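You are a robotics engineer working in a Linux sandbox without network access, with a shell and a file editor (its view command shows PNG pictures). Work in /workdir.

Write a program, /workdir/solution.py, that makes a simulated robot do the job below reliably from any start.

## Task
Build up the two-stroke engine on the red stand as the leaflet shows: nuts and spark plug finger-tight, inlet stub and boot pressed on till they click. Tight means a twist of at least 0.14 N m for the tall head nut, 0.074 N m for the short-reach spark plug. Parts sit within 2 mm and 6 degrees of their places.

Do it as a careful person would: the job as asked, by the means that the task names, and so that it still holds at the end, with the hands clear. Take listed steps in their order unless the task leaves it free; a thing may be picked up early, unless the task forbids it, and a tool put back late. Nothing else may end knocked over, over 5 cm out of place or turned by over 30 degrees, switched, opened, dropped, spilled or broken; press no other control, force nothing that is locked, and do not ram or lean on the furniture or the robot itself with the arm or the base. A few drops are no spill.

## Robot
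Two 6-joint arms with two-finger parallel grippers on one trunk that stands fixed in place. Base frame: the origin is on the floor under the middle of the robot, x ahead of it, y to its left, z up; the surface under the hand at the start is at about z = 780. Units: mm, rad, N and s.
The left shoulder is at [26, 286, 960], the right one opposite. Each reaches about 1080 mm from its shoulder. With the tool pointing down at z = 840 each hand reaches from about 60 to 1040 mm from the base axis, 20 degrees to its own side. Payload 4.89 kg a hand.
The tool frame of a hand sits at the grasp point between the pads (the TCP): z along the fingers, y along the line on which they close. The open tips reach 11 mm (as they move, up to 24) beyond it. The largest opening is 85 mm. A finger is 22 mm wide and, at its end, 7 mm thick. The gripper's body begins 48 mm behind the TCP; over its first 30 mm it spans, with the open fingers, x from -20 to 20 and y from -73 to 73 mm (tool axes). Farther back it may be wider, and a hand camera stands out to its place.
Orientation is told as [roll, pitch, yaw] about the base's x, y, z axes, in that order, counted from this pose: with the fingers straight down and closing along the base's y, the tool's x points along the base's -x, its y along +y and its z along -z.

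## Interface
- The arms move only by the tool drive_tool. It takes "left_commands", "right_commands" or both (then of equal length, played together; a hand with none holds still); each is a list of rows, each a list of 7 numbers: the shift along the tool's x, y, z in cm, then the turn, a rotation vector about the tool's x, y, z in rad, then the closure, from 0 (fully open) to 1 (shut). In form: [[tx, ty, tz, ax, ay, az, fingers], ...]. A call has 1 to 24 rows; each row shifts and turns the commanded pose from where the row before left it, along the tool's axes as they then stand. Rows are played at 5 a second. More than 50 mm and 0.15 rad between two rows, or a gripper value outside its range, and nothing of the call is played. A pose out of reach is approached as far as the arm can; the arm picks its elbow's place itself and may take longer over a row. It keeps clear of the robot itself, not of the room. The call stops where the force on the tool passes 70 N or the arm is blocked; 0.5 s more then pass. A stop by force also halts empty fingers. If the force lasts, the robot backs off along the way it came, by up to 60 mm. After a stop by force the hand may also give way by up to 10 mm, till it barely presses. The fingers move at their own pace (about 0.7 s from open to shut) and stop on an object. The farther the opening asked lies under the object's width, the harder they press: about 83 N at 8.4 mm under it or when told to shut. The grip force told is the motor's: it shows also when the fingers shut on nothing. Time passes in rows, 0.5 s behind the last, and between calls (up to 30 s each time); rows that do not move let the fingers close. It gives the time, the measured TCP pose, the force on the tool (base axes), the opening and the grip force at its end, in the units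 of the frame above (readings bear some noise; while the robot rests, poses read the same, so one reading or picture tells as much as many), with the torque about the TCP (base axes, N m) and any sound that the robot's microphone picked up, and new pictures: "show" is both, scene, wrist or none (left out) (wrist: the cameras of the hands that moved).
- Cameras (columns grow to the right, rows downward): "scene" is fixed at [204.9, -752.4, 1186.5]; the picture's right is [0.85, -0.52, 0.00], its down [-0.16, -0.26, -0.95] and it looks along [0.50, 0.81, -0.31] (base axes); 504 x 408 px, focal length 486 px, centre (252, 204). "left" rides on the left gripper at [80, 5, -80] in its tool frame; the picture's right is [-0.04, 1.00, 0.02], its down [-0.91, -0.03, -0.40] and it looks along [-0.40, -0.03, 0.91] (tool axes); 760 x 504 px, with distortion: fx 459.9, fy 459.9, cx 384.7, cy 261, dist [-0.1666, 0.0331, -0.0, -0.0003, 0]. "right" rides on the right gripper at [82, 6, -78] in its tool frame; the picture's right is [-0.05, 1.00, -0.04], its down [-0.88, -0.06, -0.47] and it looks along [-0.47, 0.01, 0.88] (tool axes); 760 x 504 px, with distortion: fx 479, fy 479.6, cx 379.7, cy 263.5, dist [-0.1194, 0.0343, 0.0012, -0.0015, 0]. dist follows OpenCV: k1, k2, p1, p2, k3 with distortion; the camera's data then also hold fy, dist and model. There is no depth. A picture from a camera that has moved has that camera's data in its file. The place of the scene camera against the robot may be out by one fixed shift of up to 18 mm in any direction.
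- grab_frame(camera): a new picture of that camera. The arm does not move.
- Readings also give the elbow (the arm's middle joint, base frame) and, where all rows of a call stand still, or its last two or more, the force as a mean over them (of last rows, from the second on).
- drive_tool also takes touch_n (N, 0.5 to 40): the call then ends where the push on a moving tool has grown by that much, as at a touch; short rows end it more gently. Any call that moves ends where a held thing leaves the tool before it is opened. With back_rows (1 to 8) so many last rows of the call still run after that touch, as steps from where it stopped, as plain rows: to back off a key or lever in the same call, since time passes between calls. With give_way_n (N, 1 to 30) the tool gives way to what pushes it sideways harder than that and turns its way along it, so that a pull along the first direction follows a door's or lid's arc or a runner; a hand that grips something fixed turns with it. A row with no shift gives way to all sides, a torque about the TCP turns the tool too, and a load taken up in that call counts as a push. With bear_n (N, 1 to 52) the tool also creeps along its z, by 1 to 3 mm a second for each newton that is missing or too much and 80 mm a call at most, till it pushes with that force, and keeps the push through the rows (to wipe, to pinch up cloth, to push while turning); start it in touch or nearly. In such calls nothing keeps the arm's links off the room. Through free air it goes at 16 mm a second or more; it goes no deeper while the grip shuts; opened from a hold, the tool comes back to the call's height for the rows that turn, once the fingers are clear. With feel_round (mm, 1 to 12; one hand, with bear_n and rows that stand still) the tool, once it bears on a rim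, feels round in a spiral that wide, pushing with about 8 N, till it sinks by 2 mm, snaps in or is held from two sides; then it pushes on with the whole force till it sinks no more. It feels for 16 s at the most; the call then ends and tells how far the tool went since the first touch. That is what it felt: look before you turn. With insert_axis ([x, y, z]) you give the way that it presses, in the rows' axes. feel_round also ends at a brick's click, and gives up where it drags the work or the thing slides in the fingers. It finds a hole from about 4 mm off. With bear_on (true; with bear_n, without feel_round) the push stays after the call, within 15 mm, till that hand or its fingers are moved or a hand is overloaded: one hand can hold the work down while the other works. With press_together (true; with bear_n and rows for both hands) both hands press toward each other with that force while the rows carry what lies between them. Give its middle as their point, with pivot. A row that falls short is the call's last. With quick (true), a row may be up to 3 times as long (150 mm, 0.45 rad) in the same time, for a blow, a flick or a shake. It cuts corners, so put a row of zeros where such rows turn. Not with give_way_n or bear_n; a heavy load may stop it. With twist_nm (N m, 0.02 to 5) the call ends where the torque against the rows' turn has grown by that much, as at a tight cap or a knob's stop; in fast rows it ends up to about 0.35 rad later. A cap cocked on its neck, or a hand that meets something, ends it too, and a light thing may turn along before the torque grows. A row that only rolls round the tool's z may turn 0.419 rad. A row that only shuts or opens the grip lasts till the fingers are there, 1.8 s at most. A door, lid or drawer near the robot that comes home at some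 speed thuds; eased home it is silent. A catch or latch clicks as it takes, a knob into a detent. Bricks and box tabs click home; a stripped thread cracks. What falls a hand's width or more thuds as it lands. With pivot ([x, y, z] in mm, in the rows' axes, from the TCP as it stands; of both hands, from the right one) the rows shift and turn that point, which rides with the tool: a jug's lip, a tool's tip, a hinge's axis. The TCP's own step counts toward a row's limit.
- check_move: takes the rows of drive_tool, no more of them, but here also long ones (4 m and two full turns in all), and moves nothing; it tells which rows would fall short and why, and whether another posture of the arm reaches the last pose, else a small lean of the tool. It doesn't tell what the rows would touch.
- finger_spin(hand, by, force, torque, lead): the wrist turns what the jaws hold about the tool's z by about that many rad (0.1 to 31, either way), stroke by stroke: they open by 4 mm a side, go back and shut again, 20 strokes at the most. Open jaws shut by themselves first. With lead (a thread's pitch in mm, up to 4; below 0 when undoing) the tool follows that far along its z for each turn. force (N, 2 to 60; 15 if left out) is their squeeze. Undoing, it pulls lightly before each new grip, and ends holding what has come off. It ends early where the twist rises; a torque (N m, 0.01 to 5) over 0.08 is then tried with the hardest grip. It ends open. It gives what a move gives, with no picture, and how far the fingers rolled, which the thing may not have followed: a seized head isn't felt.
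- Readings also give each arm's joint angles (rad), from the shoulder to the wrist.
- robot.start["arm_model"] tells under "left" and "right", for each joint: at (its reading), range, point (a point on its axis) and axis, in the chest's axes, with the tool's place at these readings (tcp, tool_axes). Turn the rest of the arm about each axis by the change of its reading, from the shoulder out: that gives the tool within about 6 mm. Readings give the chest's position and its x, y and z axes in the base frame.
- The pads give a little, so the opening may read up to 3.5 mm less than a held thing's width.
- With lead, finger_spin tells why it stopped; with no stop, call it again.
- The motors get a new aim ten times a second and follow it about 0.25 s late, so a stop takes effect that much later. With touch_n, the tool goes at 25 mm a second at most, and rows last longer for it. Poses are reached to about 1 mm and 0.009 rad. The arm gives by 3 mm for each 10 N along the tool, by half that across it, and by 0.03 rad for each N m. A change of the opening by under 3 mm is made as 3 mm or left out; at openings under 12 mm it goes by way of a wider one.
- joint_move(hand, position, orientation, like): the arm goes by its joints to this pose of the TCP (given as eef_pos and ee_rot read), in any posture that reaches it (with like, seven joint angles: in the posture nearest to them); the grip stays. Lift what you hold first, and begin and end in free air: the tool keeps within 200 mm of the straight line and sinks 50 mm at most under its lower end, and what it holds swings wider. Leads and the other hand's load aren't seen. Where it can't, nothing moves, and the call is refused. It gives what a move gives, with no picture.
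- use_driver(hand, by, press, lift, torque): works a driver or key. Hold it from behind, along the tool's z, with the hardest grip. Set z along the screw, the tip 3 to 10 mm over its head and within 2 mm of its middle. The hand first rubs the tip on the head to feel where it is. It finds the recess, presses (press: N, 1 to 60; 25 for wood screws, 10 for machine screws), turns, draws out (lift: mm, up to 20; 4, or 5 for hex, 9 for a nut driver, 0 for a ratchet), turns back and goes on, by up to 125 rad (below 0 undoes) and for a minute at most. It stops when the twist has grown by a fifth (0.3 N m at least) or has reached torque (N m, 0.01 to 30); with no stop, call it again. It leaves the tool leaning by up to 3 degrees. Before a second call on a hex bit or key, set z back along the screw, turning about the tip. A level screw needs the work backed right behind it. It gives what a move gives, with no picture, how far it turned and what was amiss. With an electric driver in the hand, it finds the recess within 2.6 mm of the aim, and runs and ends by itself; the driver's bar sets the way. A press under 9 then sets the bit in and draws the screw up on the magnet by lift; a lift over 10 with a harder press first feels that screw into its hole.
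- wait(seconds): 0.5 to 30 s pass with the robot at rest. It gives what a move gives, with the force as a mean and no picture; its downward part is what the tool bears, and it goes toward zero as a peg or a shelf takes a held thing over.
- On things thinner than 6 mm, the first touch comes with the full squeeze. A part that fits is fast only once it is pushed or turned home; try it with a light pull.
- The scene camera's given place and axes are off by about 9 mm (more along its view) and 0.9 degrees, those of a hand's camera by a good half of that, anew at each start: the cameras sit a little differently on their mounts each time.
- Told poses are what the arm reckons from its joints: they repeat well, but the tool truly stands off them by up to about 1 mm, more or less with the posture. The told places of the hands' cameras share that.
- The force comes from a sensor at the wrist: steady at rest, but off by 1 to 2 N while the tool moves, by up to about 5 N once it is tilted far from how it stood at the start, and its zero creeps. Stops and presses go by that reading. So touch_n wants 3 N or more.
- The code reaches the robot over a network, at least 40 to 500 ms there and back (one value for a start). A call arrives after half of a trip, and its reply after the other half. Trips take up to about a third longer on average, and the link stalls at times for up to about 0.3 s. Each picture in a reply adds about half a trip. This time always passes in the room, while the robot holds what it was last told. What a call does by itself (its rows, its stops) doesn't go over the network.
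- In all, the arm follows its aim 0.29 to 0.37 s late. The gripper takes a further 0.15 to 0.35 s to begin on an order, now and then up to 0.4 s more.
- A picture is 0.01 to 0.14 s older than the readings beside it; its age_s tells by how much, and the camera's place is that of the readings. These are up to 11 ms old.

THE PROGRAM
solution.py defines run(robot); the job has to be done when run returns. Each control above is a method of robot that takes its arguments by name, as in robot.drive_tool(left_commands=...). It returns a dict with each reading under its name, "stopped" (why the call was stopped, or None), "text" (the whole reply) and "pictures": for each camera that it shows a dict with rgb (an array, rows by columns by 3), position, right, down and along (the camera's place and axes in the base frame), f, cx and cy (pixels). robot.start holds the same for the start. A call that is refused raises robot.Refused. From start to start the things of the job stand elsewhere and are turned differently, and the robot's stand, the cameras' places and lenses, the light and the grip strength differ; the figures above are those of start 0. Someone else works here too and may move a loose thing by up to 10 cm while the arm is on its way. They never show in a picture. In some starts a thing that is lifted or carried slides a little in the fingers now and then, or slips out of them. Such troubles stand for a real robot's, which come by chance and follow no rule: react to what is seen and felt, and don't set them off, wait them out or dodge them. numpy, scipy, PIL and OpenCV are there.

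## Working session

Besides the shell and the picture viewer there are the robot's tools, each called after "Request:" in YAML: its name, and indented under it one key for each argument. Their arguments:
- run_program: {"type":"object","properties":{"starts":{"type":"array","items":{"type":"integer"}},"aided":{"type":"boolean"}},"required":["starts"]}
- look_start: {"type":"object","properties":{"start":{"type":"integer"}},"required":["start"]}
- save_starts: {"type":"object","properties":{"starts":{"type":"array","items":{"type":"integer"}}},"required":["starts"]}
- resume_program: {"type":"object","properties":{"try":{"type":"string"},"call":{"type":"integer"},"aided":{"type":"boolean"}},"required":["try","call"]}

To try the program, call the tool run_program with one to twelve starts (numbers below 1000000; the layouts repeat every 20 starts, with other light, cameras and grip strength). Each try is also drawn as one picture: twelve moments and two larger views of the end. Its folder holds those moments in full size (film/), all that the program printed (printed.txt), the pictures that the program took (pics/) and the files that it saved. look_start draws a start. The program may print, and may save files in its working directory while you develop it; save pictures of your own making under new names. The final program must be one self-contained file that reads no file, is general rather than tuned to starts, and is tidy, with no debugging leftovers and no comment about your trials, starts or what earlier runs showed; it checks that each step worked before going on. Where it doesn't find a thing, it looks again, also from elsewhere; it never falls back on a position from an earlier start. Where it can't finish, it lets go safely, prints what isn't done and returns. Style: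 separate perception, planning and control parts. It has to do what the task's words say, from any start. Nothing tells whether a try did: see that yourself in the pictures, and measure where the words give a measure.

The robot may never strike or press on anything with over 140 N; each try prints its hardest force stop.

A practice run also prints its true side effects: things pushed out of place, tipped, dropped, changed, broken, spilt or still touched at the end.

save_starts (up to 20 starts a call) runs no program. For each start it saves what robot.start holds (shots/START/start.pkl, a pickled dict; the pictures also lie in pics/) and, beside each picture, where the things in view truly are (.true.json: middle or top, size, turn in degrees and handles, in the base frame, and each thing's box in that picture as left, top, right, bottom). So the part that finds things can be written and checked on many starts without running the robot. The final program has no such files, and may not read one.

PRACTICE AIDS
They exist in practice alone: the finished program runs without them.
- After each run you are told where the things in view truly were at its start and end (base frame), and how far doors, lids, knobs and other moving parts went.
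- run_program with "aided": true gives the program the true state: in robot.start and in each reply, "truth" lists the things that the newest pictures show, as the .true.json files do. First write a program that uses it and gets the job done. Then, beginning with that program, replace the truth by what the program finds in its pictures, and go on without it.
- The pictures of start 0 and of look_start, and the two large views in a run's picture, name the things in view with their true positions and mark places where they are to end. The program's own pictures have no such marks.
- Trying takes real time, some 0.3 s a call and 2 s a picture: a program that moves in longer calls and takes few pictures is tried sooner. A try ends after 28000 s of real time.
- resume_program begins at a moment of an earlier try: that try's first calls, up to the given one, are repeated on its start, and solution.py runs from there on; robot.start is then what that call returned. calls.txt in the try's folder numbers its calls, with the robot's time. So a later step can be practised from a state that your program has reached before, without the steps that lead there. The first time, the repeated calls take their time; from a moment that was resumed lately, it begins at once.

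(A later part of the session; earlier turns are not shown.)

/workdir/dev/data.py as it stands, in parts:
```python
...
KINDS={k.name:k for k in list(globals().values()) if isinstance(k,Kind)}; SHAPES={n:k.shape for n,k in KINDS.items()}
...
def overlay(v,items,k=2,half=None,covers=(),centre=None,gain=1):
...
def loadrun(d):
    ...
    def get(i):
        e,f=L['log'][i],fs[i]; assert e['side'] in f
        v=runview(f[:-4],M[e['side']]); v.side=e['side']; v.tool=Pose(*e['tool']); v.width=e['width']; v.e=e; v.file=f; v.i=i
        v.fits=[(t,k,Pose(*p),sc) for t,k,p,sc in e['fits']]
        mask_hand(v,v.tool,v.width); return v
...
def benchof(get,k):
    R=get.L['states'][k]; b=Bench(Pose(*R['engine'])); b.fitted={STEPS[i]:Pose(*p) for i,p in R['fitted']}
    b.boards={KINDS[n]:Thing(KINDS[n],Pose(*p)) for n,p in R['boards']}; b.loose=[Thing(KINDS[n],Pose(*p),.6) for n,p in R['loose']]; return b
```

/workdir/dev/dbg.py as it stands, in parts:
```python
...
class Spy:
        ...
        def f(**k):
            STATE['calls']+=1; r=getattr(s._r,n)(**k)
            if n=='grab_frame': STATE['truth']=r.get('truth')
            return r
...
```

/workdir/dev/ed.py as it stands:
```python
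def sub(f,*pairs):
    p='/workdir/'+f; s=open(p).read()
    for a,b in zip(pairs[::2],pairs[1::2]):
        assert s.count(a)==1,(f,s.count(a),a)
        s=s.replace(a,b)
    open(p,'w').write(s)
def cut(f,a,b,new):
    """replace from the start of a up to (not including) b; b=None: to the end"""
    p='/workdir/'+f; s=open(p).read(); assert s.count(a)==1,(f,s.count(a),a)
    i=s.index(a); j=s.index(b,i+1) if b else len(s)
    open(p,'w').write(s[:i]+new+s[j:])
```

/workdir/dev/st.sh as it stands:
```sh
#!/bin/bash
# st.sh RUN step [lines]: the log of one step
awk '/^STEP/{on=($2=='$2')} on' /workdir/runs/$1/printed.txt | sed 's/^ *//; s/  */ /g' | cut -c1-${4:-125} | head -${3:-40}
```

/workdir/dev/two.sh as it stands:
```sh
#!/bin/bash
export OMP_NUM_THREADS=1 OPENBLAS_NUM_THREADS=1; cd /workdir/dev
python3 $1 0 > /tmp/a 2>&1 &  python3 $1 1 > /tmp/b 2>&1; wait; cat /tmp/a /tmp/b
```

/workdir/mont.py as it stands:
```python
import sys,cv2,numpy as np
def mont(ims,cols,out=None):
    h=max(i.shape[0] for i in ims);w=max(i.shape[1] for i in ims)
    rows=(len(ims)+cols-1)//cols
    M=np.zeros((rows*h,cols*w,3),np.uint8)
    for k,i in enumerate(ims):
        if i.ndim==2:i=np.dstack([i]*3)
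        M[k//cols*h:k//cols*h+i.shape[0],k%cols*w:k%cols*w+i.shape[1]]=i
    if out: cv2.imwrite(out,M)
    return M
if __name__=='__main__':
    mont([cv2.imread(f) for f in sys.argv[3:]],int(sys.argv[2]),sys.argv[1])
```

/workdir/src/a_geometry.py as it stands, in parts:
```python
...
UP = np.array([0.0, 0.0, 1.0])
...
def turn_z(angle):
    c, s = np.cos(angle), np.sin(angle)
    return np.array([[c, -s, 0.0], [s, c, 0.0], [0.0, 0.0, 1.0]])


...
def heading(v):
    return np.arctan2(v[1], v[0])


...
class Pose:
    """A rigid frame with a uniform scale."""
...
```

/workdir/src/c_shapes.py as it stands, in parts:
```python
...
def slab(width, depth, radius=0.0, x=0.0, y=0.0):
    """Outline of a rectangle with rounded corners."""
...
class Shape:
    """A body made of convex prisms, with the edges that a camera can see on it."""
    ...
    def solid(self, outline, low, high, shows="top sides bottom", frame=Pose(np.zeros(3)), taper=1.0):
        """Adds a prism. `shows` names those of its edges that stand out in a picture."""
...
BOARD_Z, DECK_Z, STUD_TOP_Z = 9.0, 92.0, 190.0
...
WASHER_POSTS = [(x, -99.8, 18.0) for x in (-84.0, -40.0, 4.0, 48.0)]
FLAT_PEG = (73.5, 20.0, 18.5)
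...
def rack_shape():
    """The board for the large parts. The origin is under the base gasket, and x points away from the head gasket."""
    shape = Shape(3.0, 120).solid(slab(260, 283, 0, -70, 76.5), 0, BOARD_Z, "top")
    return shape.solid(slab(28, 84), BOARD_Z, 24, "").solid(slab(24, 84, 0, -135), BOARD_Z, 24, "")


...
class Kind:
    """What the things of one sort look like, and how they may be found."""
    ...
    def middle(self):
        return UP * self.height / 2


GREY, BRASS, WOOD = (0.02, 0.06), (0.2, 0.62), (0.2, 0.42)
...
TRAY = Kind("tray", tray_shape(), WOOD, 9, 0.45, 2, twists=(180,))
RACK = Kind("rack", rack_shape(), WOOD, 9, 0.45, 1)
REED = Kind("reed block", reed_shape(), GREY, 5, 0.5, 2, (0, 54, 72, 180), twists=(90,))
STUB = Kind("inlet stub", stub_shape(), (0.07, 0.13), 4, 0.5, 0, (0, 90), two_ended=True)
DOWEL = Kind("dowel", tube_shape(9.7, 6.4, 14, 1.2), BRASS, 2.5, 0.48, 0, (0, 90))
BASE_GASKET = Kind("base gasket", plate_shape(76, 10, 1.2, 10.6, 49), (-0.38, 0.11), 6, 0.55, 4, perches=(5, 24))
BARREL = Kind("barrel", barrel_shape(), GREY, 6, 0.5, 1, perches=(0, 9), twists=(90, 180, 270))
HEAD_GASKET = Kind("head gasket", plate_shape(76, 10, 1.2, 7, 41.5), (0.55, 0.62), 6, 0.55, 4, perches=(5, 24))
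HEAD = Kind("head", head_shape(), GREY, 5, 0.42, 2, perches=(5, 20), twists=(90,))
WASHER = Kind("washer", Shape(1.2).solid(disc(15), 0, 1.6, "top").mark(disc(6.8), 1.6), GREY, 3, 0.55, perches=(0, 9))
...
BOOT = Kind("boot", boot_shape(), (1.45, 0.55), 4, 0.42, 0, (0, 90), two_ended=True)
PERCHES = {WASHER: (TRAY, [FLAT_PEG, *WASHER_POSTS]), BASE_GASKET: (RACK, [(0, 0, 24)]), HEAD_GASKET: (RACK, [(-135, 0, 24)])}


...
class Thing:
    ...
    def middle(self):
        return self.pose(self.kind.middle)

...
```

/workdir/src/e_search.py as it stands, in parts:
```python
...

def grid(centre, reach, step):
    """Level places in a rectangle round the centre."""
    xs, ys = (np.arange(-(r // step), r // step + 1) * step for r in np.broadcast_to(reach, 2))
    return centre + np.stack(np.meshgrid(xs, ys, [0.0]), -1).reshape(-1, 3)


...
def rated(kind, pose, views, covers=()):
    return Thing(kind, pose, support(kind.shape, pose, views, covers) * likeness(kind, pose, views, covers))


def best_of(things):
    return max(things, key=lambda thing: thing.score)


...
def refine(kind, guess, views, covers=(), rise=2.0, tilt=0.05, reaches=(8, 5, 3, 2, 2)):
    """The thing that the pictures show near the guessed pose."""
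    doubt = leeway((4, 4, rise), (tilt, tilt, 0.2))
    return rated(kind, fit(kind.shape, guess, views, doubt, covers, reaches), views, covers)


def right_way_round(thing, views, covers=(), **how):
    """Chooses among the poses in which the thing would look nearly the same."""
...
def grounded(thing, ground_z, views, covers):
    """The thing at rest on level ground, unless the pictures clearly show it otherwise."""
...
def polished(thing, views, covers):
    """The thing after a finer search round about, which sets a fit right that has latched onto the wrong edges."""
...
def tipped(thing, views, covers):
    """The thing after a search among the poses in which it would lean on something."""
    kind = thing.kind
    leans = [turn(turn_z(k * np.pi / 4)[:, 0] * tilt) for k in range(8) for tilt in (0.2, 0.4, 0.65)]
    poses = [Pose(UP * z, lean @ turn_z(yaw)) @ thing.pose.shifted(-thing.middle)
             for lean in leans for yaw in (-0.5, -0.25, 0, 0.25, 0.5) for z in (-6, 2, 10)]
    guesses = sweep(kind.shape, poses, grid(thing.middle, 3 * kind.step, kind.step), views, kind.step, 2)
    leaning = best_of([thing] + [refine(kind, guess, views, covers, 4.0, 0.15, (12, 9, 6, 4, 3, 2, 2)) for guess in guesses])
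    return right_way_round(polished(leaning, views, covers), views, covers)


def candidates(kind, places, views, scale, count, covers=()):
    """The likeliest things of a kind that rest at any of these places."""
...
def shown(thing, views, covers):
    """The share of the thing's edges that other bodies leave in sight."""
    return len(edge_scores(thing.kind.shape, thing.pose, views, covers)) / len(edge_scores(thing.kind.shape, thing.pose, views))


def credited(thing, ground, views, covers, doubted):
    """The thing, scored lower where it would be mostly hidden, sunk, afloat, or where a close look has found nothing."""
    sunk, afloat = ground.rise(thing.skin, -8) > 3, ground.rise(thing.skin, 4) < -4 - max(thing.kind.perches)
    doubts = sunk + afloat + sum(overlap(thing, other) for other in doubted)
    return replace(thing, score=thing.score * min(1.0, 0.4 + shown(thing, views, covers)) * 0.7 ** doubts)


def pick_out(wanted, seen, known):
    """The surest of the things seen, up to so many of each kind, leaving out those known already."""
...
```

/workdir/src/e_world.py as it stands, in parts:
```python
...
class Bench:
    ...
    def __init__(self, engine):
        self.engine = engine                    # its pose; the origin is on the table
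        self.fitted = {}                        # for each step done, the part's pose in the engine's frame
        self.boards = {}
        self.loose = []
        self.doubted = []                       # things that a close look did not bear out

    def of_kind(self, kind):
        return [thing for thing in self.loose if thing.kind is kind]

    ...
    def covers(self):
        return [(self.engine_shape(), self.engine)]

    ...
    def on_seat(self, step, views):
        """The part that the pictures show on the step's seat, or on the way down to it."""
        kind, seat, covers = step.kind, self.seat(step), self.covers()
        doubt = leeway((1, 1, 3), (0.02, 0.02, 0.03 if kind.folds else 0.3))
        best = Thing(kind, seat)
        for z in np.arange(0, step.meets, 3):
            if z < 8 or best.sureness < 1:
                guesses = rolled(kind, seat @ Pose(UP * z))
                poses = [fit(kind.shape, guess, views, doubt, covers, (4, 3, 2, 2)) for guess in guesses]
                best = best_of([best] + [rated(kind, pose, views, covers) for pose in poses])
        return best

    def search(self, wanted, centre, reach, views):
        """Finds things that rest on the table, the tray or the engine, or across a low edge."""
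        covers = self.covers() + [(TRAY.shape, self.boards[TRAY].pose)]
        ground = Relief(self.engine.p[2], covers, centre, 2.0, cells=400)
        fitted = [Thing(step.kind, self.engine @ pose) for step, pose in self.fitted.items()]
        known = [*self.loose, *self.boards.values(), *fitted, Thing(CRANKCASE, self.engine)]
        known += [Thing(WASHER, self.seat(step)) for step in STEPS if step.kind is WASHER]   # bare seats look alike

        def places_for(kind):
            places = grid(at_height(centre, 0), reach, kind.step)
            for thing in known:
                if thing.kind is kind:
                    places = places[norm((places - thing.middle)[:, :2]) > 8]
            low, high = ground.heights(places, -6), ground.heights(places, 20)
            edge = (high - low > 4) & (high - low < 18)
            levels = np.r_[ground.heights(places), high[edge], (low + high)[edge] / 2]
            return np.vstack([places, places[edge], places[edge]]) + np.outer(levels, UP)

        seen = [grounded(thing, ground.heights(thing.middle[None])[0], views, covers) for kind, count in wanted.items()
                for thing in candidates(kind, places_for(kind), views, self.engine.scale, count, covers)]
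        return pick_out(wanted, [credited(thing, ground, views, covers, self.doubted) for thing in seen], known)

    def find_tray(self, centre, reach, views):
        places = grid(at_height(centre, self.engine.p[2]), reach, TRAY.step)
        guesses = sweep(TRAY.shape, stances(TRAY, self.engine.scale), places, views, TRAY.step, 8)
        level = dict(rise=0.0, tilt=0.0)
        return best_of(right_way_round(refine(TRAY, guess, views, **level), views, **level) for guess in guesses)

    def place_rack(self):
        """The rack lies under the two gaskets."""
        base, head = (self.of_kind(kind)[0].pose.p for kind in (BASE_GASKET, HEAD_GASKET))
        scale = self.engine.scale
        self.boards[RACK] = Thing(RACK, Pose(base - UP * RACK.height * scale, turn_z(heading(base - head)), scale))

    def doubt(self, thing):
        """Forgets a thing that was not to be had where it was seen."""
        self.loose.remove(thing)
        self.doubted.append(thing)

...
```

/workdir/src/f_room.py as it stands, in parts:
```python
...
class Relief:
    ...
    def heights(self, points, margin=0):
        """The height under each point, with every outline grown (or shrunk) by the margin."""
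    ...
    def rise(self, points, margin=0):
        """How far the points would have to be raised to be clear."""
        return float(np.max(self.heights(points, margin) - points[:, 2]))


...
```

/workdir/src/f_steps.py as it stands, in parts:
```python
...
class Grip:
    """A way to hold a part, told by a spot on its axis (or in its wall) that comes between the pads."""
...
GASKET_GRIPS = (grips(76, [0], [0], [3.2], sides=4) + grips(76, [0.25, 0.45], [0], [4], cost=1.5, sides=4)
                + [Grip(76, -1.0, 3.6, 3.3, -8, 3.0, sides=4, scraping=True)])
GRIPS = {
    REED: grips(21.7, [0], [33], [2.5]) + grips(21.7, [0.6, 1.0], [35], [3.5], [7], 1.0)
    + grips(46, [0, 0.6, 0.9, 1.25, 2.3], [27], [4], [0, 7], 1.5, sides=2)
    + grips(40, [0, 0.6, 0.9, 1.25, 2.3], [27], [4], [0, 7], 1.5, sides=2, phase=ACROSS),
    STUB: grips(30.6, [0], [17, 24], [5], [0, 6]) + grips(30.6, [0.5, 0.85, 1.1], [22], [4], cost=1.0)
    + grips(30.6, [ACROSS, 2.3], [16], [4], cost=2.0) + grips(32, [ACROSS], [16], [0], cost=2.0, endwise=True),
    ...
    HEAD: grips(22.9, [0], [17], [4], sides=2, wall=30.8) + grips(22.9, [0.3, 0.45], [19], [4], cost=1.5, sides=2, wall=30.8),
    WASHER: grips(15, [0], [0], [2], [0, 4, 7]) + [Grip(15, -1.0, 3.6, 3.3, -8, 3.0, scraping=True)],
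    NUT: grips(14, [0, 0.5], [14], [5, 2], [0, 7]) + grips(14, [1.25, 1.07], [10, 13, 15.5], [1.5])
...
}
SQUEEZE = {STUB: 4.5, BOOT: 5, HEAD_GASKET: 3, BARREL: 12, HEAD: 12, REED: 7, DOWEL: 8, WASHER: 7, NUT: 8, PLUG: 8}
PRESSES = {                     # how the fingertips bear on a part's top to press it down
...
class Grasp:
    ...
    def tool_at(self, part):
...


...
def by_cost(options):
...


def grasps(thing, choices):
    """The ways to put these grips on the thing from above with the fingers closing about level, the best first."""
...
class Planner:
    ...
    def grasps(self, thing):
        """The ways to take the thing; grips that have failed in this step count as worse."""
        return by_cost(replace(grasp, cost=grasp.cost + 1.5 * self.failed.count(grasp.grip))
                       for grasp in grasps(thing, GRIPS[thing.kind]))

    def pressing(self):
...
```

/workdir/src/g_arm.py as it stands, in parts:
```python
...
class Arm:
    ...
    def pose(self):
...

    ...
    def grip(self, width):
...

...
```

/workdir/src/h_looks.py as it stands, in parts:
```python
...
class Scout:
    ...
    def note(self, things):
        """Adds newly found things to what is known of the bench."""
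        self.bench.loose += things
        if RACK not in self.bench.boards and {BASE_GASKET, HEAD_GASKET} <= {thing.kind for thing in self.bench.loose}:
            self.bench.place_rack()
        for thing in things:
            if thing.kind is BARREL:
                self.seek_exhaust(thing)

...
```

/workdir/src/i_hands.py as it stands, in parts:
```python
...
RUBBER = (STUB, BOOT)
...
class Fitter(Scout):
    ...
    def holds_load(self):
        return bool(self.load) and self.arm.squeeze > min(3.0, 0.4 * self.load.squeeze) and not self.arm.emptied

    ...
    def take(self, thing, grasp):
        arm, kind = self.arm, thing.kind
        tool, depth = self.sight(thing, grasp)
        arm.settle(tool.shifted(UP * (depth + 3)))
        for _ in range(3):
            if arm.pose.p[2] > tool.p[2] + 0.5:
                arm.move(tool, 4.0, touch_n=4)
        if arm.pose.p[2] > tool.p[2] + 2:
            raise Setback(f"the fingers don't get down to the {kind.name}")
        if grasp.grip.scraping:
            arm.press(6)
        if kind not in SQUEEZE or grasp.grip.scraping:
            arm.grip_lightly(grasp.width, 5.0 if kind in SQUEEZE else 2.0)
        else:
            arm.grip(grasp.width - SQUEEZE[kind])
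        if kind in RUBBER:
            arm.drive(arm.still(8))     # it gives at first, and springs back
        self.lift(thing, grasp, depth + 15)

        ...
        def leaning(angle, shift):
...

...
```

```bash
cd /workdir && for d in runs/02[0-7]* runs/033*; do awk -v d=$(basename $d) '/^STEP/{s=$2" "$3} /FORCED/{f=NR} /to4 d/{t0=$1} /left the tool|slipped out/&&!/stopped in/{ if (NR-f>3) {sub(/^ +/,""); print d, s, "down@"t0, substr($0,1,75)} }' $d/printed.txt; done | grep -v "024_\|025_" | head -50
```

```text
020_start2 0 reed down@149 the reed block slipped out
021_start3 1 inlet down@200 236  d[-0.1 -0.3 12.4] F[-0.2 -0.8 -0.2] Tz-0.02 w18.7/0 the held thing lef
021_start8 1 inlet down@186 221  d[-1.   2.4  4.9] F[ 0.2 -0.8  0.3] Tz-0.03 w20.8/0 the held thing lef
021_start8 8 washer down@523 532  d[ 62.5 281.3 179.7] F[ 0.6 -0.1 -0.4] Tz0.00 w8.4/1 the held thing le
023_start12 1 inlet down@232 234  d[ 0.   0.  -0.3] F[0.7 0.1 0.8] Tz-0.01 w26.7/20 the held thing left 
023_start12 7 head down@554 560  d[ -0.5  -0.6 141.1] F[ 0.3  0.2 -0.6] Tz-0.01 w9.9/0 the held thing l
023_start17 1 inlet down@203 242  d[-0.1  0.1 27.7] F[-0.1  0.  -0.5] Tz-0.03 w19.6/0 the held thing lef
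026_start101 1 inlet down@227 260  d[-2.7  2.5 24.8] F[0.  0.2 0.1] Tz-0.03 w18.7/0 the held thing left t
026_start107 17 boot down@1776 1785  d[ 95.6 231.7 216.9] F[-2.5 -1.7 -1.8] Tz0.03 w14.0/0 the held thing 
026_start116 3 dowel down@620 676  d[ 1.3  1.8 85. ] F[-1.2 -0.7 -0.7] Tz-0.13 w8.1/0 the held thing left
026_start117 1 inlet down@202 232  d[ 0.1  0.2 33.1] F[ 0.5  0.  -0.6] Tz0.00 w18.0/0 the held thing left
026_start117 15 nut down@1166 1190  d[ 0.7  0.3 24.9] F[ 1.7  1.5 -2. ] Tz-0.02 w5.2/0 the held thing lef
026_start119 1 inlet down@243 248  d[-0.1 -0.2 19.6] F[-0.1  0.   0. ] Tz-0.01 w28.5/5 the held thing lef
026_start119 1 inlet down@283 285  d[-0.5  0.1 11.5] F[ 0.7 -0.6 -0.5] Tz-0.02 w26.1/13 the held thing le
026_start119 1 inlet down@283 the inlet stub slipped out
026_start119 1 inlet down@320 322  d[-0.2  0.  -0.4] F[ 0.2 -0.3  0.5] Tz0.03 w26.1/25 the held thing lef
026_start119 1 inlet down@320 324  d[ 0.4 -0.1 25.7] F[ 0.2 -0.1 -0.6] Tz0.00 w24.3/19 the held thing lef
026_start119 1 inlet down@320 the inlet stub slipped out
027_start120 1 inlet down@284 320  d[-0.1 -0.4 24. ] F[-0.1  0.5  0.1] Tz-0.02 w19.6/0 the held thing lef
027_start120 2 dowel down@337 395  d[  1.2   0.3 100. ] F[-0.2  1.3  0.8] Tz-0.06 w7.1/0 the held thing l
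027_start122 1 inlet down@527 531  d[-0.4  0.  -0.2] F[-0.5  0.   0. ] Tz0.01 w29.1/6 the held thing left
027_start125 1 inlet down@222 226  d[-0.1  0.1  0.4] F[0.1 0.3 0. ] Tz0.01 w25.5/6 the held thing left th
027_start29  down@ 94  d[22.6  0.2 20.4] F[ 0.   0.3 -0.4] Tz-0.01 w0.0/43 the held thing left
033_start140 1 inlet down@282 320  d[ 0.1 -1.8 25.5] F[ 0.2 -0.3  0.5] Tz-0.01 w18.8/0 the held thing lef
033_start141 1 inlet down@225 267  d[-0.6  0.7  3.1] F[ 0.2 -0.7 -0.2] Tz-0.01 w18.6/0 the held thing lef
033_start141 6 head down@603 the head gasket slipped out
033_start141 6 head down@689 the head gasket slipped out
033_start141 6 head down@775 the head gasket slipped out
033_start141 6 head down@969 the head gasket slipped out
033_start141 8 washer down@1104 1119  d[1.5 1.6 0.2] F[-1.3 -0.5 -0.2] Tz0.01 w6.8/0 the held thing left th
033_start141 8 washer down@1104 the washer slipped out
033_start142 1 inlet down@211 216  d[0.  0.  0.2] F[0.4 0.3 0.5] Tz0.00 w29.6/26 the held thing left the 
033_start142 1 inlet down@211 221  d[-0.1  0.1  0.6] F[0.2 0.6 0.3] Tz0.00 w30.4/12 the held thing left t
033_start142 17 boot down@1422 1426  d[0.  0.  0.3] F[-0.5  0.   1.1] Tz-0.01 w14.7/16 the held thing left
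033_start143 6 head down@806 the head gasket slipped out
033_start143 6 head down@851 the head gasket slipped out
033_start143 6 head down@896 the head gasket slipped out
033_start143 6 head down@941 the head gasket slipped out
033_start143 6 head down@985 the head gasket slipped out
033_start145 1 inlet down@335 339  d[ 0.4 -0.2  0.7] F[ 0.6 -2.   1.3] Tz-0.13 w25.2/21 the held thing le
033_start146 2 dowel down@310 320  d[118.9 347.7 167.3] F[-0.3  0.  -0.9] Tz0.02 w0.0/45 the held thing l
033_start148 2 dowel down@305 312  d[  0.    0.2 118.1] F[0.6 0.5 0. ] Tz0.00 w2.1/0 the held thing left 
033_start148 6 head down@668 674  d[  0.6   1.  145.3] F[-0.1 -1.3 -0.6] Tz0.01 w78.5/0 the held thing l
033_start150 7 head down@1131 1136  d[-0.2 -0.3 26.5] F[-0.4 -0.1  0.9] Tz0.02 w12.4/0 the held thing lef
033_start150 7 head down@1131 the head slipped out
033_start151 4 base down@652 the base gasket slipped out
033_start151 4 base down@742 the base gasket slipped out
033_start155 4 base down@689 the base gasket slipped out
033_start155 4 base down@754 the base gasket slipped out
033_start155 4 base down@797 the base gasket slipped out
```

```bash
cd /workdir/dev && ./st.sh 033_start143 6 32 110; ./st.sh 033_start148 6 40 110
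```

```text
STEP 6 head gasket t 751 call 345 real 1285
plan seat [604. 350. 795.] 0.1/0.0 a0.00 h0 p3.2 s0 open 8.0 fall 1.1
again #121 0.87 [0.06 0.33 0. ] 0 deg
760 to4 d[ 0. 1.1 -6.9] F[ 0.9 -0.6 0.2] Tz0.00 w80.1/0 
hand #122 0.77 [0.04 0.19 0. ] [-0. -0. 0.1] w71.7/16
767 heard: thud
FORCED DROP head gasket [654. 138. 987.] engine [-129. -35. 227.]
the held thing left the tool
follow 0.63 [-0.08 -0.17 -0. ] 0.03
seat #124 0.03 [ 0.55 -0.57 3.1 ] y-0.1 t0.3
search he94
plan DETOUR head gasket [676. 128. 784.] 5.9/3.8 a-1.00 h3.6 p3.3 s-8 open 8.0 fall 0.0
again #129 0.90 [-0.15 0.18 0. ] 0 deg
806 to4 d[ 0.4 1. -9.3] F[ 3.2 1.7 -1.6] Tz-0.12 w80.1/0 
808 be6 d[ 0.1 -0.6 -1.6] F[0.9 1.6 7.9] Tz-0.13 w80.4/1 
light w 71.6 asked 72.2 reads 72.9 f 4.0
levels 68.6:15.2 72.2:4.0
the head gasket slipped out
follow 0.65 [ 0.04 0.01 -0. ] 0.00
seat #131 0.04 [-0.09 -1.02 27.84] y0.6 t0.2
search he92
plan DETOUR head gasket [677. 128. 784.] 7.4/5.3 a-1.00 h3.6 p3.3 s-8 open 8.0 fall 0.0
again #136 0.90 [-0. 0.29 0. ] 0 deg
851 to4 d[-0.1 -1. -9.8] F[ 3. 1.8 -1.6] Tz-0.11 w80.4/0 
853 be6 d[ 0.4 0.1 -1.5] F[1.6 0.9 4.9] Tz-0.23 w80.4/0 
light w 71.6 asked 72.2 reads 72.9 f 3.9
levels 72.2:3.9
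the head gasket slipped out
follow 0.66 [ 0.05 -0.25 -0. ] -0.00
seat #138 0.04 [ 0.61 -0.57 2.89] y-0.1 t0.1
search he92
plan DETOUR head gasket [678. 126. 784.] 8.9/6.8 a-1.00 h3.6 p3.3 s-8 open 8.0 fall 0.0
STEP 6 head gasket t 661 call 316 real 1185
plan seat [424. 314. 797.] 0.4/0.0 a0.00 h0 p3.2 s0 open 3.9 fall 3.1
again #91 0.75 [0.11 0.12 0. ] 0 deg
668 to4 d[ 0.8 -0.4 -7.7] F[ 0. -1.1 0.6] Tz0.03 w85.1/0 
hand #92 0.80 [ 0.13 -0.14 -0.6 ] [ 0.4 -0.6 -0. ] w80.8/17
674 d[ 0.6 1. 145.3] F[-0.1 -1.3 -0.6] Tz0.01 w78.5/0 the held thing left the tool; the commanded pose is now 
stopped in row 5 (left hand): the held thing left the tool; the commanded pose is now the measured one
follow 0.60 [ 0.22 -0.2 0. ] -0.11
seat #94 0.04 [-0.4 -0.33 29.89] y0.1 t0.1
search he84
plan seat [438. 300. 798.] 2.6/2.2 a0.00 h0 p3.2 s0 open 3.9 fall 3.1
again #99 0.84 [-0.2 -0.27 0. ] 0 deg
712 to4 d[ -1.2 -0.3 -32.8] F[ 0.1 -1.6 0.4] Tz0.01 w85.1/0 
713 to4 d[ 1. 0.6 -0.3] F[-0.4 -1.7 -0.5] Tz-0.01 w85.1/0 
hand #100 0.79 [-0.1 -0.29 0.03] [ 0.4 -0.5 0. ] w80.8/15
hand #101 0.77 [-0.19 -0.02 -0.04] [0. 0. 0.1] w80.8/15
follow 0.51 [-0.12 0.22 0. ] -0.00
727 to4.5 d[ 0.1 0.1 -8.8] F[ 0.4 -1.2 0.4] Tz0.01 w80.8/16 
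729 to4.5 d[ 0. -0.2 -22.8] F[ 0.6 -1.9 1.4] Tz0.01 w80.8/16 STOP 
lower aim [-0.27 0.18] left 4.1 meets 32.9 fall 2.8
follow 0.63 [-0.03 -0.16 0. ] 0.04
seat #103 0.87 [-0.29 -0.57 -0.17] y-0.0 t0.1
head gasket: on
```

```bash
cd /workdir/dev && for r in 140 141 142 143 144 145 146 148 150 151 155 158; do for s in 4 5 6 7; do if ./st.sh 033_start$r $s 200 | grep -q "FORCED\|left the tool"; then echo "== $r:$s"; ./st.sh 033_start$r $s 200 95 | grep "FORCED\|plan\|GIVEN\|TRUE\|: on\|Stopped" | tail -n +2 | cut -c1-95| uniq | (head -3; tail -1); fi; done; done
```

```text
== 140:5
FORCED DROP barrel [ 665. 73. 1052.] engine [-36. 34. 289.]
plan seat [587. 226. 819.] 0.0/0.0 a0.00 h59 p4 s0 open 8.0 fall 0.0
barrel: on
== 140:7
plan seat [602. 346. 811.] 0.0/0.0 a0.00 h17 p4 s0 open 8.0 fall 0.0
FORCED DROP head [ 607. 69. 1012.] engine [-42. -22. 247.]
TRUE [('cyli', [672.0, 168.0, 800.0], [779.0, 820.0])]
== 141:6
FORCED DROP head gasket [432. 212. 999.] engine [-92. -45. 229.]
plan DETOUR head gasket [430. 220. 795.] 8.1/3.7 a-1.00 h3.6 p3.3 s-8 open 8.0 fall 0.0
plan DETOUR head gasket [430. 218. 796.] 9.6/5.2 a-1.00 h3.6 p3.3 s-8 open 8.0 fall 0.0
== 142:4
FORCED DROP base gasket [ 405. 149. 1020.] engine [-182. -54. 219.]
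plan seat [404. 150. 808.] 2.2/0.0 a0.00 h0 p3.2 s0 open 3.8 fall 15.9
base gasket: on
== 142:6
FORCED DROP head gasket [ 419. 190. 1021.] engine [-220. -40. 219.]
plan seat [407. 240. 807.] 0.4/0.0 a0.00 h0 p3.2 s0 open 3.8 fall 2.7
head gasket: on
== 143:4
FORCED DROP base gasket [651. 95. 986.] engine [-83. -37. 227.]
GIVEN UP the base gasket is not found
TRUE [('gree', [648.0, 111.0, 782.0], [772.0, 793.0])]
== 143:6
FORCED DROP head gasket [654. 138. 987.] engine [-129. -35. 227.]
plan DETOUR head gasket [676. 128. 784.] 5.9/3.8 a-1.00 h3.6 p3.3 s-8 open 8.0 fall 0.0
plan DETOUR head gasket [677. 128. 784.] 7.4/5.3 a-1.00 h3.6 p3.3 s-8 open 8.0 fall 0.0
== 143:7
FORCED DROP head [ 652. 16. 1000.] engine [ 0. -34. 242.]
TRUE [('cyli', [679.0, 20.0, 963.0], [951.0, 974.0]), ('cyli', [665.0, 288.0, 785.0], [772.0, 7
Stopped: the head is not found. Not done: dowel, base gasket, head gasket, head, washer, washer
== 146:4
FORCED DROP base gasket [504. 8. 982.] engine [ -1. 0. 219.]
base gasket: on
== 146:5
FORCED DROP barrel [ 509. 29. 1050.] engine [-24. 3. 290.]
plan seat [519. 252. 815.] 0.1/0.1 a0.00 h59 p4 s0 open 8.0 fall 0.0
barrel: on
== 146:7
plan seat [554. 390. 796.] 2.4/2.3 a0.00 h17 p4 s0 open 8.0 fall 0.0
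FORCED DROP head [ 480. 41. 1011.] engine [-33. -29. 250.]
plan seat [484. 103. 798.] 1.4/1.3 a0.00 h17 p4 s0 open 8.0 fall 0.0
== 148:6
plan seat [438. 300. 798.] 2.6/2.2 a0.00 h0 p3.2 s0 open 3.9 fall 3.1
head gasket: on
== 150:5
FORCED DROP barrel [ 708. 86. 1079.] engine [-42. 21. 286.]
plan seat [719. 238. 815.] 0.1/0.0 a0.00 h59 p4 s0 open 8.0 fall 0.0
barrel: on
== 150:7
plan seat [713. 405. 809.] 0.1/0.0 a0.00 h17 p4 s0 open 8.0 fall 0.0
plan seat [713. 404. 809.] 0.1/0.0 a0.00 h17 p4 s0 open 8.0 fall 0.0
plan seat [709. 403. 811.] 0.6/0.5 a0.00 h17 p4 s0 open 8.0 fall 0.0
== 151:5
FORCED DROP barrel [ 613. -23. 1060.] engine [-29. -1. 289.]
TRUE [('finn', [619.0, -51.0, 899.0], [861.0, 937.0])]
Stopped: the barrel is not found. Not done: reed block, inlet stub, barrel, head gasket, head, 
== 155:4
FORCED DROP base gasket [ 575. 178. 1006.] engine [-109. -69. 223.]
plan seat [558. 203. 796.] 1.0/0.0 a0.00 h0 p3.2 s0 open 8.0 fall 5.4
plan seat [558. 204. 797.] 2.5/1.5 a0.00 h0 p3.2 s0 open 8.0 fall 5.4
== 155:6
FORCED DROP head gasket [ 655. 80. 1009.] engine [ -1. 1. 226.]
GIVEN UP the head gasket is not found
TRUE [('copp', [617.0, 105.0, 933.0], [888.0, 978.0])]
```

```bash
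cd /workdir && grep -c POST\\b src/c_shapes.py; cat > /tmp/e1.py <<'EOF'
import sys; sys.path.insert(0,'/workdir/dev')
from ed import *
sub('src/c_shapes.py',
'''    shape = Shape(3.0, 120).solid(slab(260, 283, 0, -70, 76.5), 0, BOARD_Z, "top")
    return shape.solid(slab(28, 84), BOARD_Z, 24, "").solid(slab(24, 84, 0, -135), BOARD_Z, 24, "")
''','''    return Shape(3.0, 120).solid(slab(260, 283, 0, -70, 76.5), 0, BOARD_Z, "top")
''',
'''RACK = Kind("rack", rack_shape(), WOOD, 9, 0.45, 1)
''','''RACK = Kind("rack", rack_shape(), WOOD, 9, 0.45, 1)
TRESTLE = Kind("trestle", Shape(3.0).solid(slab(26, 84), 0, 24, ""), WOOD, 9, 0.45, 2)    # under each gasket
''',
'''PERCHES = {WASHER: (TRAY, [FLAT_PEG, *WASHER_POSTS]), BASE_GASKET: (RACK, [(0, 0, 24)]), HEAD_GASKET: (RACK, [(-135, 0, 24)])}
''','''GASKETS = (BASE_GASKET, HEAD_GASKET)
PERCHES = {WASHER: (TRAY, [FLAT_PEG, *WASHER_POSTS]), **{kind: (kind, [(0, 0, 24)]) for kind in GASKETS}}
''')
sub('src/e_world.py',
'''        self.boards = {}
''','''        self.boards = {}                        # the tray, the rack, and for each kind of gasket its trestle
''',
'''                best = best_of([best] + [rated(kind, pose, views, covers) for pose in poses])
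        return best
''','''                best = best_of([best] + [rated(kind, pose, views, covers) for pose in poses])
        return best_of([best, refine(kind, best.pose, views, covers, **LOOSELY)]) if kind.folds and best.sureness < 1 else best
''')
cut('src/e_world.py','    def place_rack(self):','    def doubt(','''    def place_rack(self):
        """The rack lies under the two gaskets."""
        scale = self.engine.scale
        base, head = (self.of_kind(kind)[0].pose.p - UP * TRESTLE.height * scale for kind in GASKETS)
        for key, kind, place in ((RACK, RACK, base), (BASE_GASKET, TRESTLE, base), (HEAD_GASKET, TRESTLE, head)):
            self.boards[key] = Thing(kind, Pose(place, turn_z(heading(base - head)), scale))

''')
sub('src/h_looks.py','{BASE_GASKET, HEAD_GASKET} <= {thing.kind for thing in self.bench.loose}','all(map(self.bench.of_kind, GASKETS))')
sub('src/e_search.py',
'''def grid(centre''','''LOOSELY = dict(rise=4.0, tilt=0.15, reaches=(12, 9, 6, 4, 3, 2, 2))     # how to refine a thing that may not be level


def grid(centre''',
'''refine(kind, guess, views, covers, 4.0, 0.15, (12, 9, 6, 4, 3, 2, 2))''','''refine(kind, guess, views, covers, **LOOSELY)''')
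sub('src/f_steps.py',
'Grip(76, -1.0, 3.6, 3.3, -8, 3.0,','Grip(76, -1.0, 3.6, 3.3, -8, 10.0,',
'Grip(15, -1.0, 3.6, 3.3, -8, 3.0,','Grip(15, -1.0, 3.6, 3.3, -8, 10.0,',
'BARREL: 12, HEAD: 12,','BARREL: 4.5, HEAD: 4.5,',
'''        """The ways to take the thing; grips that have failed in this step count as worse."""
        return by_cost(replace(grasp, cost=grasp.cost + 1.5 * self.failed.count(grasp.grip))
                       for grasp in grasps(thing, GRIPS[thing.kind]))
''','''        """The ways to take the thing; those like one that has failed in this step count as worse."""
        def penalty(grasp):
            return sum((grip == grasp.grip) + (grasp.tool_at(thing.pose).R[:, 1] @ tool.R[:, 1]) ** 8 for grip, tool in self.failed)

        return by_cost(replace(grasp, cost=grasp.cost + penalty(grasp)) for grasp in grasps(thing, GRIPS[thing.kind]))
''')
sub('src/i_hands.py',
'min(3.0, 0.4 * self.load.squeeze)','np.clip(0.15 * self.load.squeeze, 0.9, 3)',
'''        if kind in RUBBER:
            arm.drive''','''        if kind in (BARREL, HEAD) and arm.squeeze < 35:
            arm.grip(grasp.width - 12)  # only with weak fingers; strong ones would wedge in the bore
        if kind in RUBBER:
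            arm.drive''')
EOF
python3 /tmp/e1.py && ./mk.sh && cat dev/t30.py && cat dev/t22.py | head -40
```

```text
0
# tilted things in run 033: the search on the logged views
from data import *
import time
C=[('158',5,BARREL,'finn'),('140',7,HEAD,'cyli'),('146',7,HEAD,'cyli'),('143',4,BASE_GASKET,'gree'),('144',1,STUB,'rubb'),('151',0,REED,'reed'),('143',3,DOWEL,'holl'),('141',15,NUT,'tall')]
for r,st,kind,nm in C[int(sys.argv[1])::2]:
    G=loadrun('033_start'+r); b=benchof(G,st); b.loose=[t for t in b.loose if t.kind is not kind]
    ids=[i for i,e in enumerate(G.L['log']) if e['step']==st and any(f[0]=='search' for f in e['fits'])]
    groups=[]
    for i in ids:
        key=tuple(G.L['log'][i]['fits'][0][2][0].round(1))
        if groups and groups[-1][0]==key: groups[-1][1].append(i)
        else: groups.append((key,[i]))
    tr=[t for i in ids for t in G.L['log'][i]['truth'] or [] if t['name'].startswith(nm) and t['centre'][2]<850]
    c=np.array(tr[0]['centre']); print(r,kind.name,c,tr[0]['foot_top_z'],len(groups))
    for key,g in groups[:3]:
        V=[G(i) for i in g]; n=sum(bool(in_sight(c[None],v,b.covers())[0]) for v in V)
        if not n: continue
        t0=time.time(); f=b.search({kind:1},c+(20,-30,0),120,V)
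        if not f: print('   ',g,n,'none'); continue
        t1=time.time(); u=tipped(f[0],V,b.covers())
        print('   ',g,n,'%.2f'%f[0].score,(f[0].middle-c).round(),'-> %.2f'%u.score,(u.middle-c).round(),'tilt %.0f'%np.degrees(u.pose.tilt),'%.0f+%.0f s'%(t1-t0,time.time()-t1),flush=True)
# full small-part search on recorded surveys, and single-dowel / single-nut / single washer search with the others known
from t20 import *
N={'reed':REED,'holl':DOWEL,'head':WASHER,'rubb':STUB,'tall':NUT}
for r in RUNS[int(sys.argv[1])::2]:
    try: G,V,T=surveyed(r); b=benchof(G,0)
    except Exception as e: continue
    old=b.loose; b.loose=[t for t in b.loose if t.kind not in SMALL_PARTS]; t0=time.time()
    W=Counter(s.kind for s in STEPS if s.kind in SMALL_PARTS)
    F=b.search(W,b.boards[TRAY].pose.p,210,V); o=[]; t1=time.time()
    for k in W:
        o.append(k.name[:2].upper())
        for f in F:
            if f.kind is k:
                d=min([norm(np.array(t['centre'])-f.middle) for t in T if N.get(t['name'][:4]) is k]+[norm(t.middle-f.middle) for t in old if t.kind is k and k in (PLUG,BOOT)]+[999])
                o.append('%.0f'%(f.score*100)+('' if d<7 else '?'))
    b.loose+=F
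    F=b.search({k:1 for k in (DOWEL,NUT,WASHER)},b.boards[TRAY].pose.p,210,V)
    print(r[9:],*o,'| false',*['%s%.0f'%(f.kind.name[0],f.score*100) for f in F],'t%.0f'%(t1-t0),flush=True)
```

```bash
cd /workdir && cat > /tmp/e2.py <<'EOF'
import sys; sys.path.insert(0,'/workdir/dev')
from ed import *
sub('src/e_world.py','if kind.folds and best.sureness < 1 else best','if kind in GASKETS else best')
cut('src/e_world.py','        seen = [grounded(thing','    def find_tray','''        def judged(thing):
            thing = grounded(thing, ground.heights(thing.middle[None])[0], views, covers)
            return credited(thing, ground, views, covers, self.doubted)

        seen = []
        for kind, count in wanted.items():
            things = [judged(thing) for thing in candidates(kind, places_for(kind), views, self.engine.scale, count, covers)]
            likeliest = pick_out({kind: count + 2}, things, known)
            unsure = [thing for thing in likeliest if thing.sureness < 1.2]
            seen += things + [judged(tipped(thing, views, covers)) for thing in unsure if len(likeliest) - len(unsure) < count]
        return pick_out(wanted, seen, known)

''')
sub('src/e_search.py','''    """The thing after a search among the poses in which it would lean on something."""''',
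'''    """The thing after a search among the poses in which it would lean on something; it is scored down for that freedom."""''',
'''    return right_way_round(polished(leaning, views, covers), views, covers)
''','''    leaning = right_way_round(polished(leaning, views, covers), views, covers)
    return replace(leaning, score=0.85 * leaning.score)
''')
sub('dev/data.py',"b.loose=[Thing(KINDS[n],Pose(*p),.6) for n,p in R['loose']]; return b",
"""b.loose=[Thing(KINDS[n],Pose(*p),.6) for n,p in get.L['states'][min(get.L['states'])]['loose']]; b.boards.pop(TRESTLE,0)
    if all(map(b.of_kind,GASKETS)): b.place_rack()
    b.loose=[Thing(KINDS[n],Pose(*p),.6) for n,p in R['loose']]; return b""")
sub('dev/t30.py',"u=tipped(f[0],V,b.covers())","u=f[0]")
EOF
python3 /tmp/e2.py && ./mk.sh && dev/two.sh t30.py
```

```text
158 barrel [737. 251. 816.] [760.0, 872.0] 5
    [93, 94, 95, 96] 4 0.48 [-5. -4.  1.] -> 0.48 [-5. -4.  1.] tilt 16 6+0 s
    [97, 98, 99, 100] 4 0.33 [134. -45.  -4.] -> 0.33 [134. -45.  -4.] tilt 47 6+0 s
    [101, 102, 103, 104] 3 0.50 [-5. -3.  1.] -> 0.50 [-5. -3.  1.] tilt 16 5+0 s
146 head [554. 390. 798.] [775.0, 820.0] 2
    [108, 109, 110, 111] 4 0.58 [ 0. -1. -1.] -> 0.58 [ 0. -1. -1.] tilt 13 11+0 s
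144 inlet stub [ 706. -150.  809.] [788.0, 830.0] 11
    [35, 36, 37, 38] 3 0.43 [ 0. -0. -1.] -> 0.43 [ 0. -0. -1.] tilt 90 5+0 s
    [39, 40, 41, 42] 3 0.47 [ 0. -0. -1.] -> 0.47 [ 0. -0. -1.] tilt 90 6+0 s
    [43, 44, 45, 46] 2 0.52 [ -1. -14.  -0.] -> 0.52 [ -1. -14.  -0.] tilt 87 4+0 s
143 dowel [723. -69. 788.] [783.0, 794.0] 9
    [42, 43, 44, 45] 2 0.56 [-1. -0.  0.] -> 0.56 [-1. -0.  0.] tilt 90 7+0 s
    [48, 49, 50, 51] 1 0.63 [-1.  0.  0.] -> 0.63 [-1.  0.  0.] tilt 90 4+0 s
    [52, 53, 54, 55] 1 0.39 [ -28. -119.   26.] -> 0.39 [ -28. -119.   26.] tilt 76 6+0 s
140 head [672. 168. 800.] [779.0, 820.0] 4
    [162, 163, 164, 165] 4 0.15 [ 0. -2.  9.] -> 0.15 [ 0. -2.  9.] tilt 4 11+0 s
    [170, 171, 172, 173] 3 0.16 [19. -4. 18.] -> 0.16 [19. -4. 18.] tilt 53 15+0 s
    [174, 175, 176, 177] 3 0.12 [132. -21.  -4.] -> 0.12 [132. -21.  -4.] tilt 34 10+0 s
143 base gasket [648. 111. 782.] [772.0, 793.0] 6
    [88, 89, 90, 91] 4 0.95 [ 0. -0.  0.] -> 0.95 [ 0. -0.  0.] tilt 12 2+0 s
    [94, 95, 96, 97] 3 0.94 [ 0. -0.  0.] -> 0.94 [ 0. -0.  0.] tilt 12 2+0 s
    [100, 101, 102, 103] 3 0.94 [ 0. -0.  1.] -> 0.94 [ 0. -0.  1.] tilt 12 2+0 s
151 reed block [ 673. -569.  804.] [777.0, 831.0] 5
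    [27, 28, 29, 30] 3 0.54 [ 1. -0. -1.] -> 0.54 [ 1. -0. -1.] tilt 133 5+0 s
    [31, 32, 33, 34] 2 0.64 [ 1. -1. -1.] -> 0.64 [ 1. -1. -1.] tilt 133 4+0 s
141 nut [459.  77. 801.] [792.0, 811.0] 10
    [190, 191, 192, 193] 3 0.59 [-0. -0.  0.] -> 0.59 [-0. -0.  0.] tilt 92 5+0 s
    [196, 197, 198, 199] 3 0.57 [-0. -0.  0.] -> 0.57 [-0. -0.  0.] tilt 91 5+0 s
    [200, 201, 202, 203] 2 0.35 [0. 0. 0.] -> 0.35 [0. 0. 0.] tilt 91 9+0 s
```

```bash
cd /workdir/dev && cat > t36.py <<'EOF'
from data import *
_c=credited
def credited(thing,ground,views,covers,doubted):
    r=_c(thing,ground,views,covers,doubted)
    if thing.score>.4: print('   %.2f -> %.2f'%(thing.score,r.score),thing.middle,'tilt %.0f'%np.degrees(thing.pose.tilt),'rise %.1f %.1f'%(ground.rise(thing.skin,-8),ground.rise(thing.skin,4)),'shown %.2f'%shown(thing,views,covers))
    return r
import data; data.credited=credited
ims=[]
for r,st,kind,c,g in [('158',5,BARREL,(737,251,816),[93,94,95,96]),('144',1,STUB,(706,-150,809),[35,36,37,38]),('140',7,HEAD,(672,168,800),[162,163,164,165])]:
    G=loadrun('033_start'+r); b=benchof(G,st); b.loose=[t for t in b.loose if t.kind is not kind]; V=[G(i) for i in g]; print(r,b.engine.p)
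    f=b.search({kind:1},np.array(c,float)+(20,-30,0),120,V)
    ims.append(np.hstack([overlay(v,[(kind.shape,f[0].pose)]*(k%2),1.3 if kind is not STUB else 3,125,centre=np.array(c,float)) for k,v in enumerate(V)]))
cv2.imwrite('../v/a.png',np.vstack(ims))
EOF
python3 t36.py
```

```text
158 [645.49  90.37 772.57]
   0.68 -> 0.48 [731.77 247.4  816.69] tilt 16 rise 8.5 8.5 shown 1.00
144 [711.01 -32.64 778.87]
   0.68 -> 0.42 [ 706.1  -150.21  808.38] tilt 90 rise 44.8 74.7 shown 0.49
   0.68 -> 0.43 [ 706.09 -150.21  808.38] tilt 90 rise 44.9 74.7 shown 0.49
140 [634.42  34.17 779.41]
```

View /workdir/v/a.png

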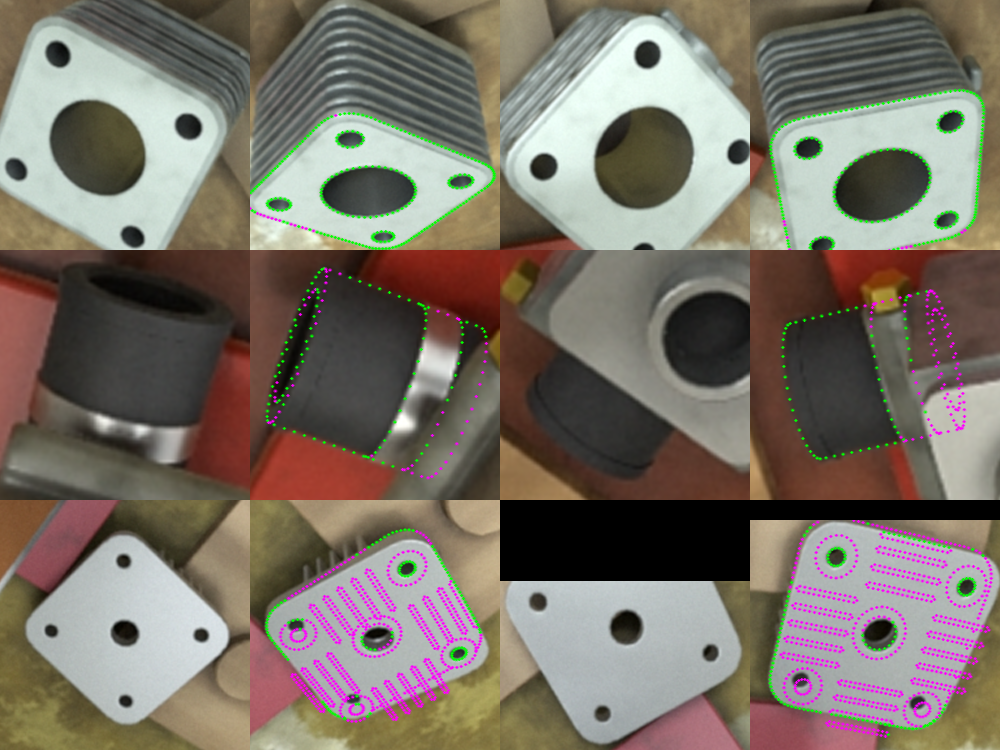

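```bash
cd /workdir/dev && sed -n '/^def crankcase_shape/,/^def reed_shape/p;/^def barrel_shape/,/^def head_shape/p' ../src/c_shapes.py; cat t23.py; cat > t37.py <<'EOF'
from data import *
ims=[]
for r,c,g in [('143',(723,-69,788),[42,43,44,45]),('141',(459,77,801),[190,191,192,193]),('143',(648,111,782),[88,89,90,91])]:
    G=loadrun('033_start'+r); V=[G(i) for i in g]
    ims.append(np.hstack([overlay(v,[],1.1,135,centre=np.array(c,float)) for k,v in enumerate(V)]))
cv2.imwrite('../v/a.png',np.vstack(ims))
EOF
python3 t37.py
```

```text
def crankcase_shape():
    shape = Shape(3.0, 130)
    shape.solid(slab(210, 150, 0, 14), 0, 12, "top")
    shape.solid(slab(82, 82, 13), 12, DECK_Z, "top").mark(disc(47.4), DECK_Z)
    shape.solid(disc(40), DECK_Z, 116.6, "top sides")
    shape.solid(slab(44, 50, 1, INLET[0]), 25, INLET[2], "top").mark(slab(25.5, 31.5, 1, INLET[0]), INLET[2])
    shape.solid(slab(160, 50, 0, 25), 25, 56, "")
    shape.solid(disc(56, 0, 45), -66, -41, "", FACING_FRONT).solid(disc(13, 0, 45), 41, 66, "", FACING_FRONT)
    for k, (x, y) in enumerate(STUDS):
        shape.solid(disc(5.6, x, y), DECK_Z, 174, "sides").solid(disc(6, x, y), 174, STUD_TOP_Z, "top sides")
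        if k < 2:
            shape.mark(disc(10.3, x, y), DECK_Z)
    return shape


def plate_shape(side, radius, height, hole, bore, bevel=0.0):
    shape = Shape().solid(slab(side, side, radius), 0, height - bevel, "top").mark(disc(bore), height)
    for x, y in STUDS:
        shape.mark(disc(hole, x, y), height)
    return shape


def barrel_shape():
def barrel_shape():
    shape = plate_shape(84, 13, 79, 10.3, 40.4, 1.1)
    shape = plate_shape(84, 13, 79, 10.3, 40.4, 1.1)
    shape.solid(disc(27, 0, 36.8), 42, 53.8, "top sides", FACING_FRONT).mark(disc(20.7, 0, 36.8), 53.8, 1, FACING_FRONT)
    shape.solid(disc(27, 0, 36.8), 42, 53.8, "top sides", FACING_FRONT).mark(disc(20.7, 0, 36.8), 53.8, 1, FACING_FRONT)
    return shape.solid(slab(47, 12.5, 0, 0, 36.8), 50.5, 53.8, frame=FACING_FRONT)
    return shape.solid(slab(47, 12.5, 0, 0, 36.8), 50.5, 53.8, frame=FACING_FRONT)




def head_shape():
def head_shape():
    shape = Shape().solid(slab(84, 84, 14), 0, 8, "top")
    for x, y in STUDS:
        shape.solid(disc(16.6, x, y), 8, 17.6, "top").mark(disc(7, x, y), 18)
    shape.solid(disc(23), 8, 11.2, "top").mark(disc(14.7), 11.2)
    fins = [(25, x, y) for x in (-29, 29) for y in (-14, -7, 0, 7, 14)]
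    fins += [(29, 0, side * y) for side in (-1, 1) for y in (21, 28, 35, 40.6)]
    for length, x, y in fins:
        shape.solid(slab(length, 2, 0, x, y), 8, 23.6, "top")
    return shape


def reed_shape():
# planner on things in every stance at a free spot (mode s) or dropped at random between tray and engine (mode r)
from data import *
RUNS=['021_start%d'%s for s in (1,3,4,6,8,10)]+['023_start12','026_start117']
rng=np.random.default_rng(int(sys.argv[1])); mode=os.environ.get('M','s')
ST={0:[(72,90),(54,0),(180,0)],1:[(0,0),(90,0),(180,0)],3:[(0,0),(90,0)],11:[(0,0)],15:[(0,0),(91.5,0),(180,0)],16:[(90,0),(0,0)],17:[(0,0),(90,0),(180,0)],4:[(0,0)],6:[(0,0)]}
def solve(b,st,lk):
    o=''
    for k in range(4):
        t=Planner(b,st,lk).choose()
        if not t.thing: return o+'X'
        if t.to_seat: return o+'%.0f'%t.cost
        t.thing.pose=t.placing.part; o+='n' if getattr(t,'pushed',0) else 'd'
    return o+'L'
for r in RUNS[int(sys.argv[1])::2]:
    G=loadrun(r)
    for k,ss in ST.items():
        st=STEPS[k]; o=[]; t0=time.time()
        for tilt,tw in (ss if mode=='s' else [ss[min(1,len(ss)-1)*(k not in (0,16))]]*3):
            b=benchof(G,0); lk=Linkage(G.L['states'][0]['model']['right' if st.kind in SMALL_PARTS else 'left'],np.array([0,0,960.]))
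            for s in STEPS[:k+1]: old=b.of_kind(s.kind)[0]; b.loose.remove(old)
            for s in STEPS[:k]: b.fitted[s]=Pose(np.array(s.seat,float))
            rest=resting(st.kind,turn_z(rng.uniform(0,7))@turn_y(np.radians(tilt))@turn_z(np.radians(tw)),b.engine.scale); rel=b.relief(b.engine.p,1.)
            while 1:
                p=b.free_spots(old,1)[0][0] if mode=='s' and st.kind in SMALL_PARTS else old.middle+rng.uniform(.3,1.1)*(b.seat(st).p-old.middle)+rng.normal(0,45,3)
                h=rel.heights(rest.shifted(p)(st.kind.shape.skin))
                if np.ptp(h)<1 and h[0]<b.engine.p[2]+15 or mode=='s' and st.kind in SMALL_PARTS: break
            b.loose.append(Thing(st.kind,rest.shifted(at_height(p,np.median(h)))))
            o.append('%d:'%tilt+solve(b,st,lk))
        print(r[9:],st.kind.name[:6],*o,'t%.0f'%(time.time()-t0),end=' | ')
    print()
```

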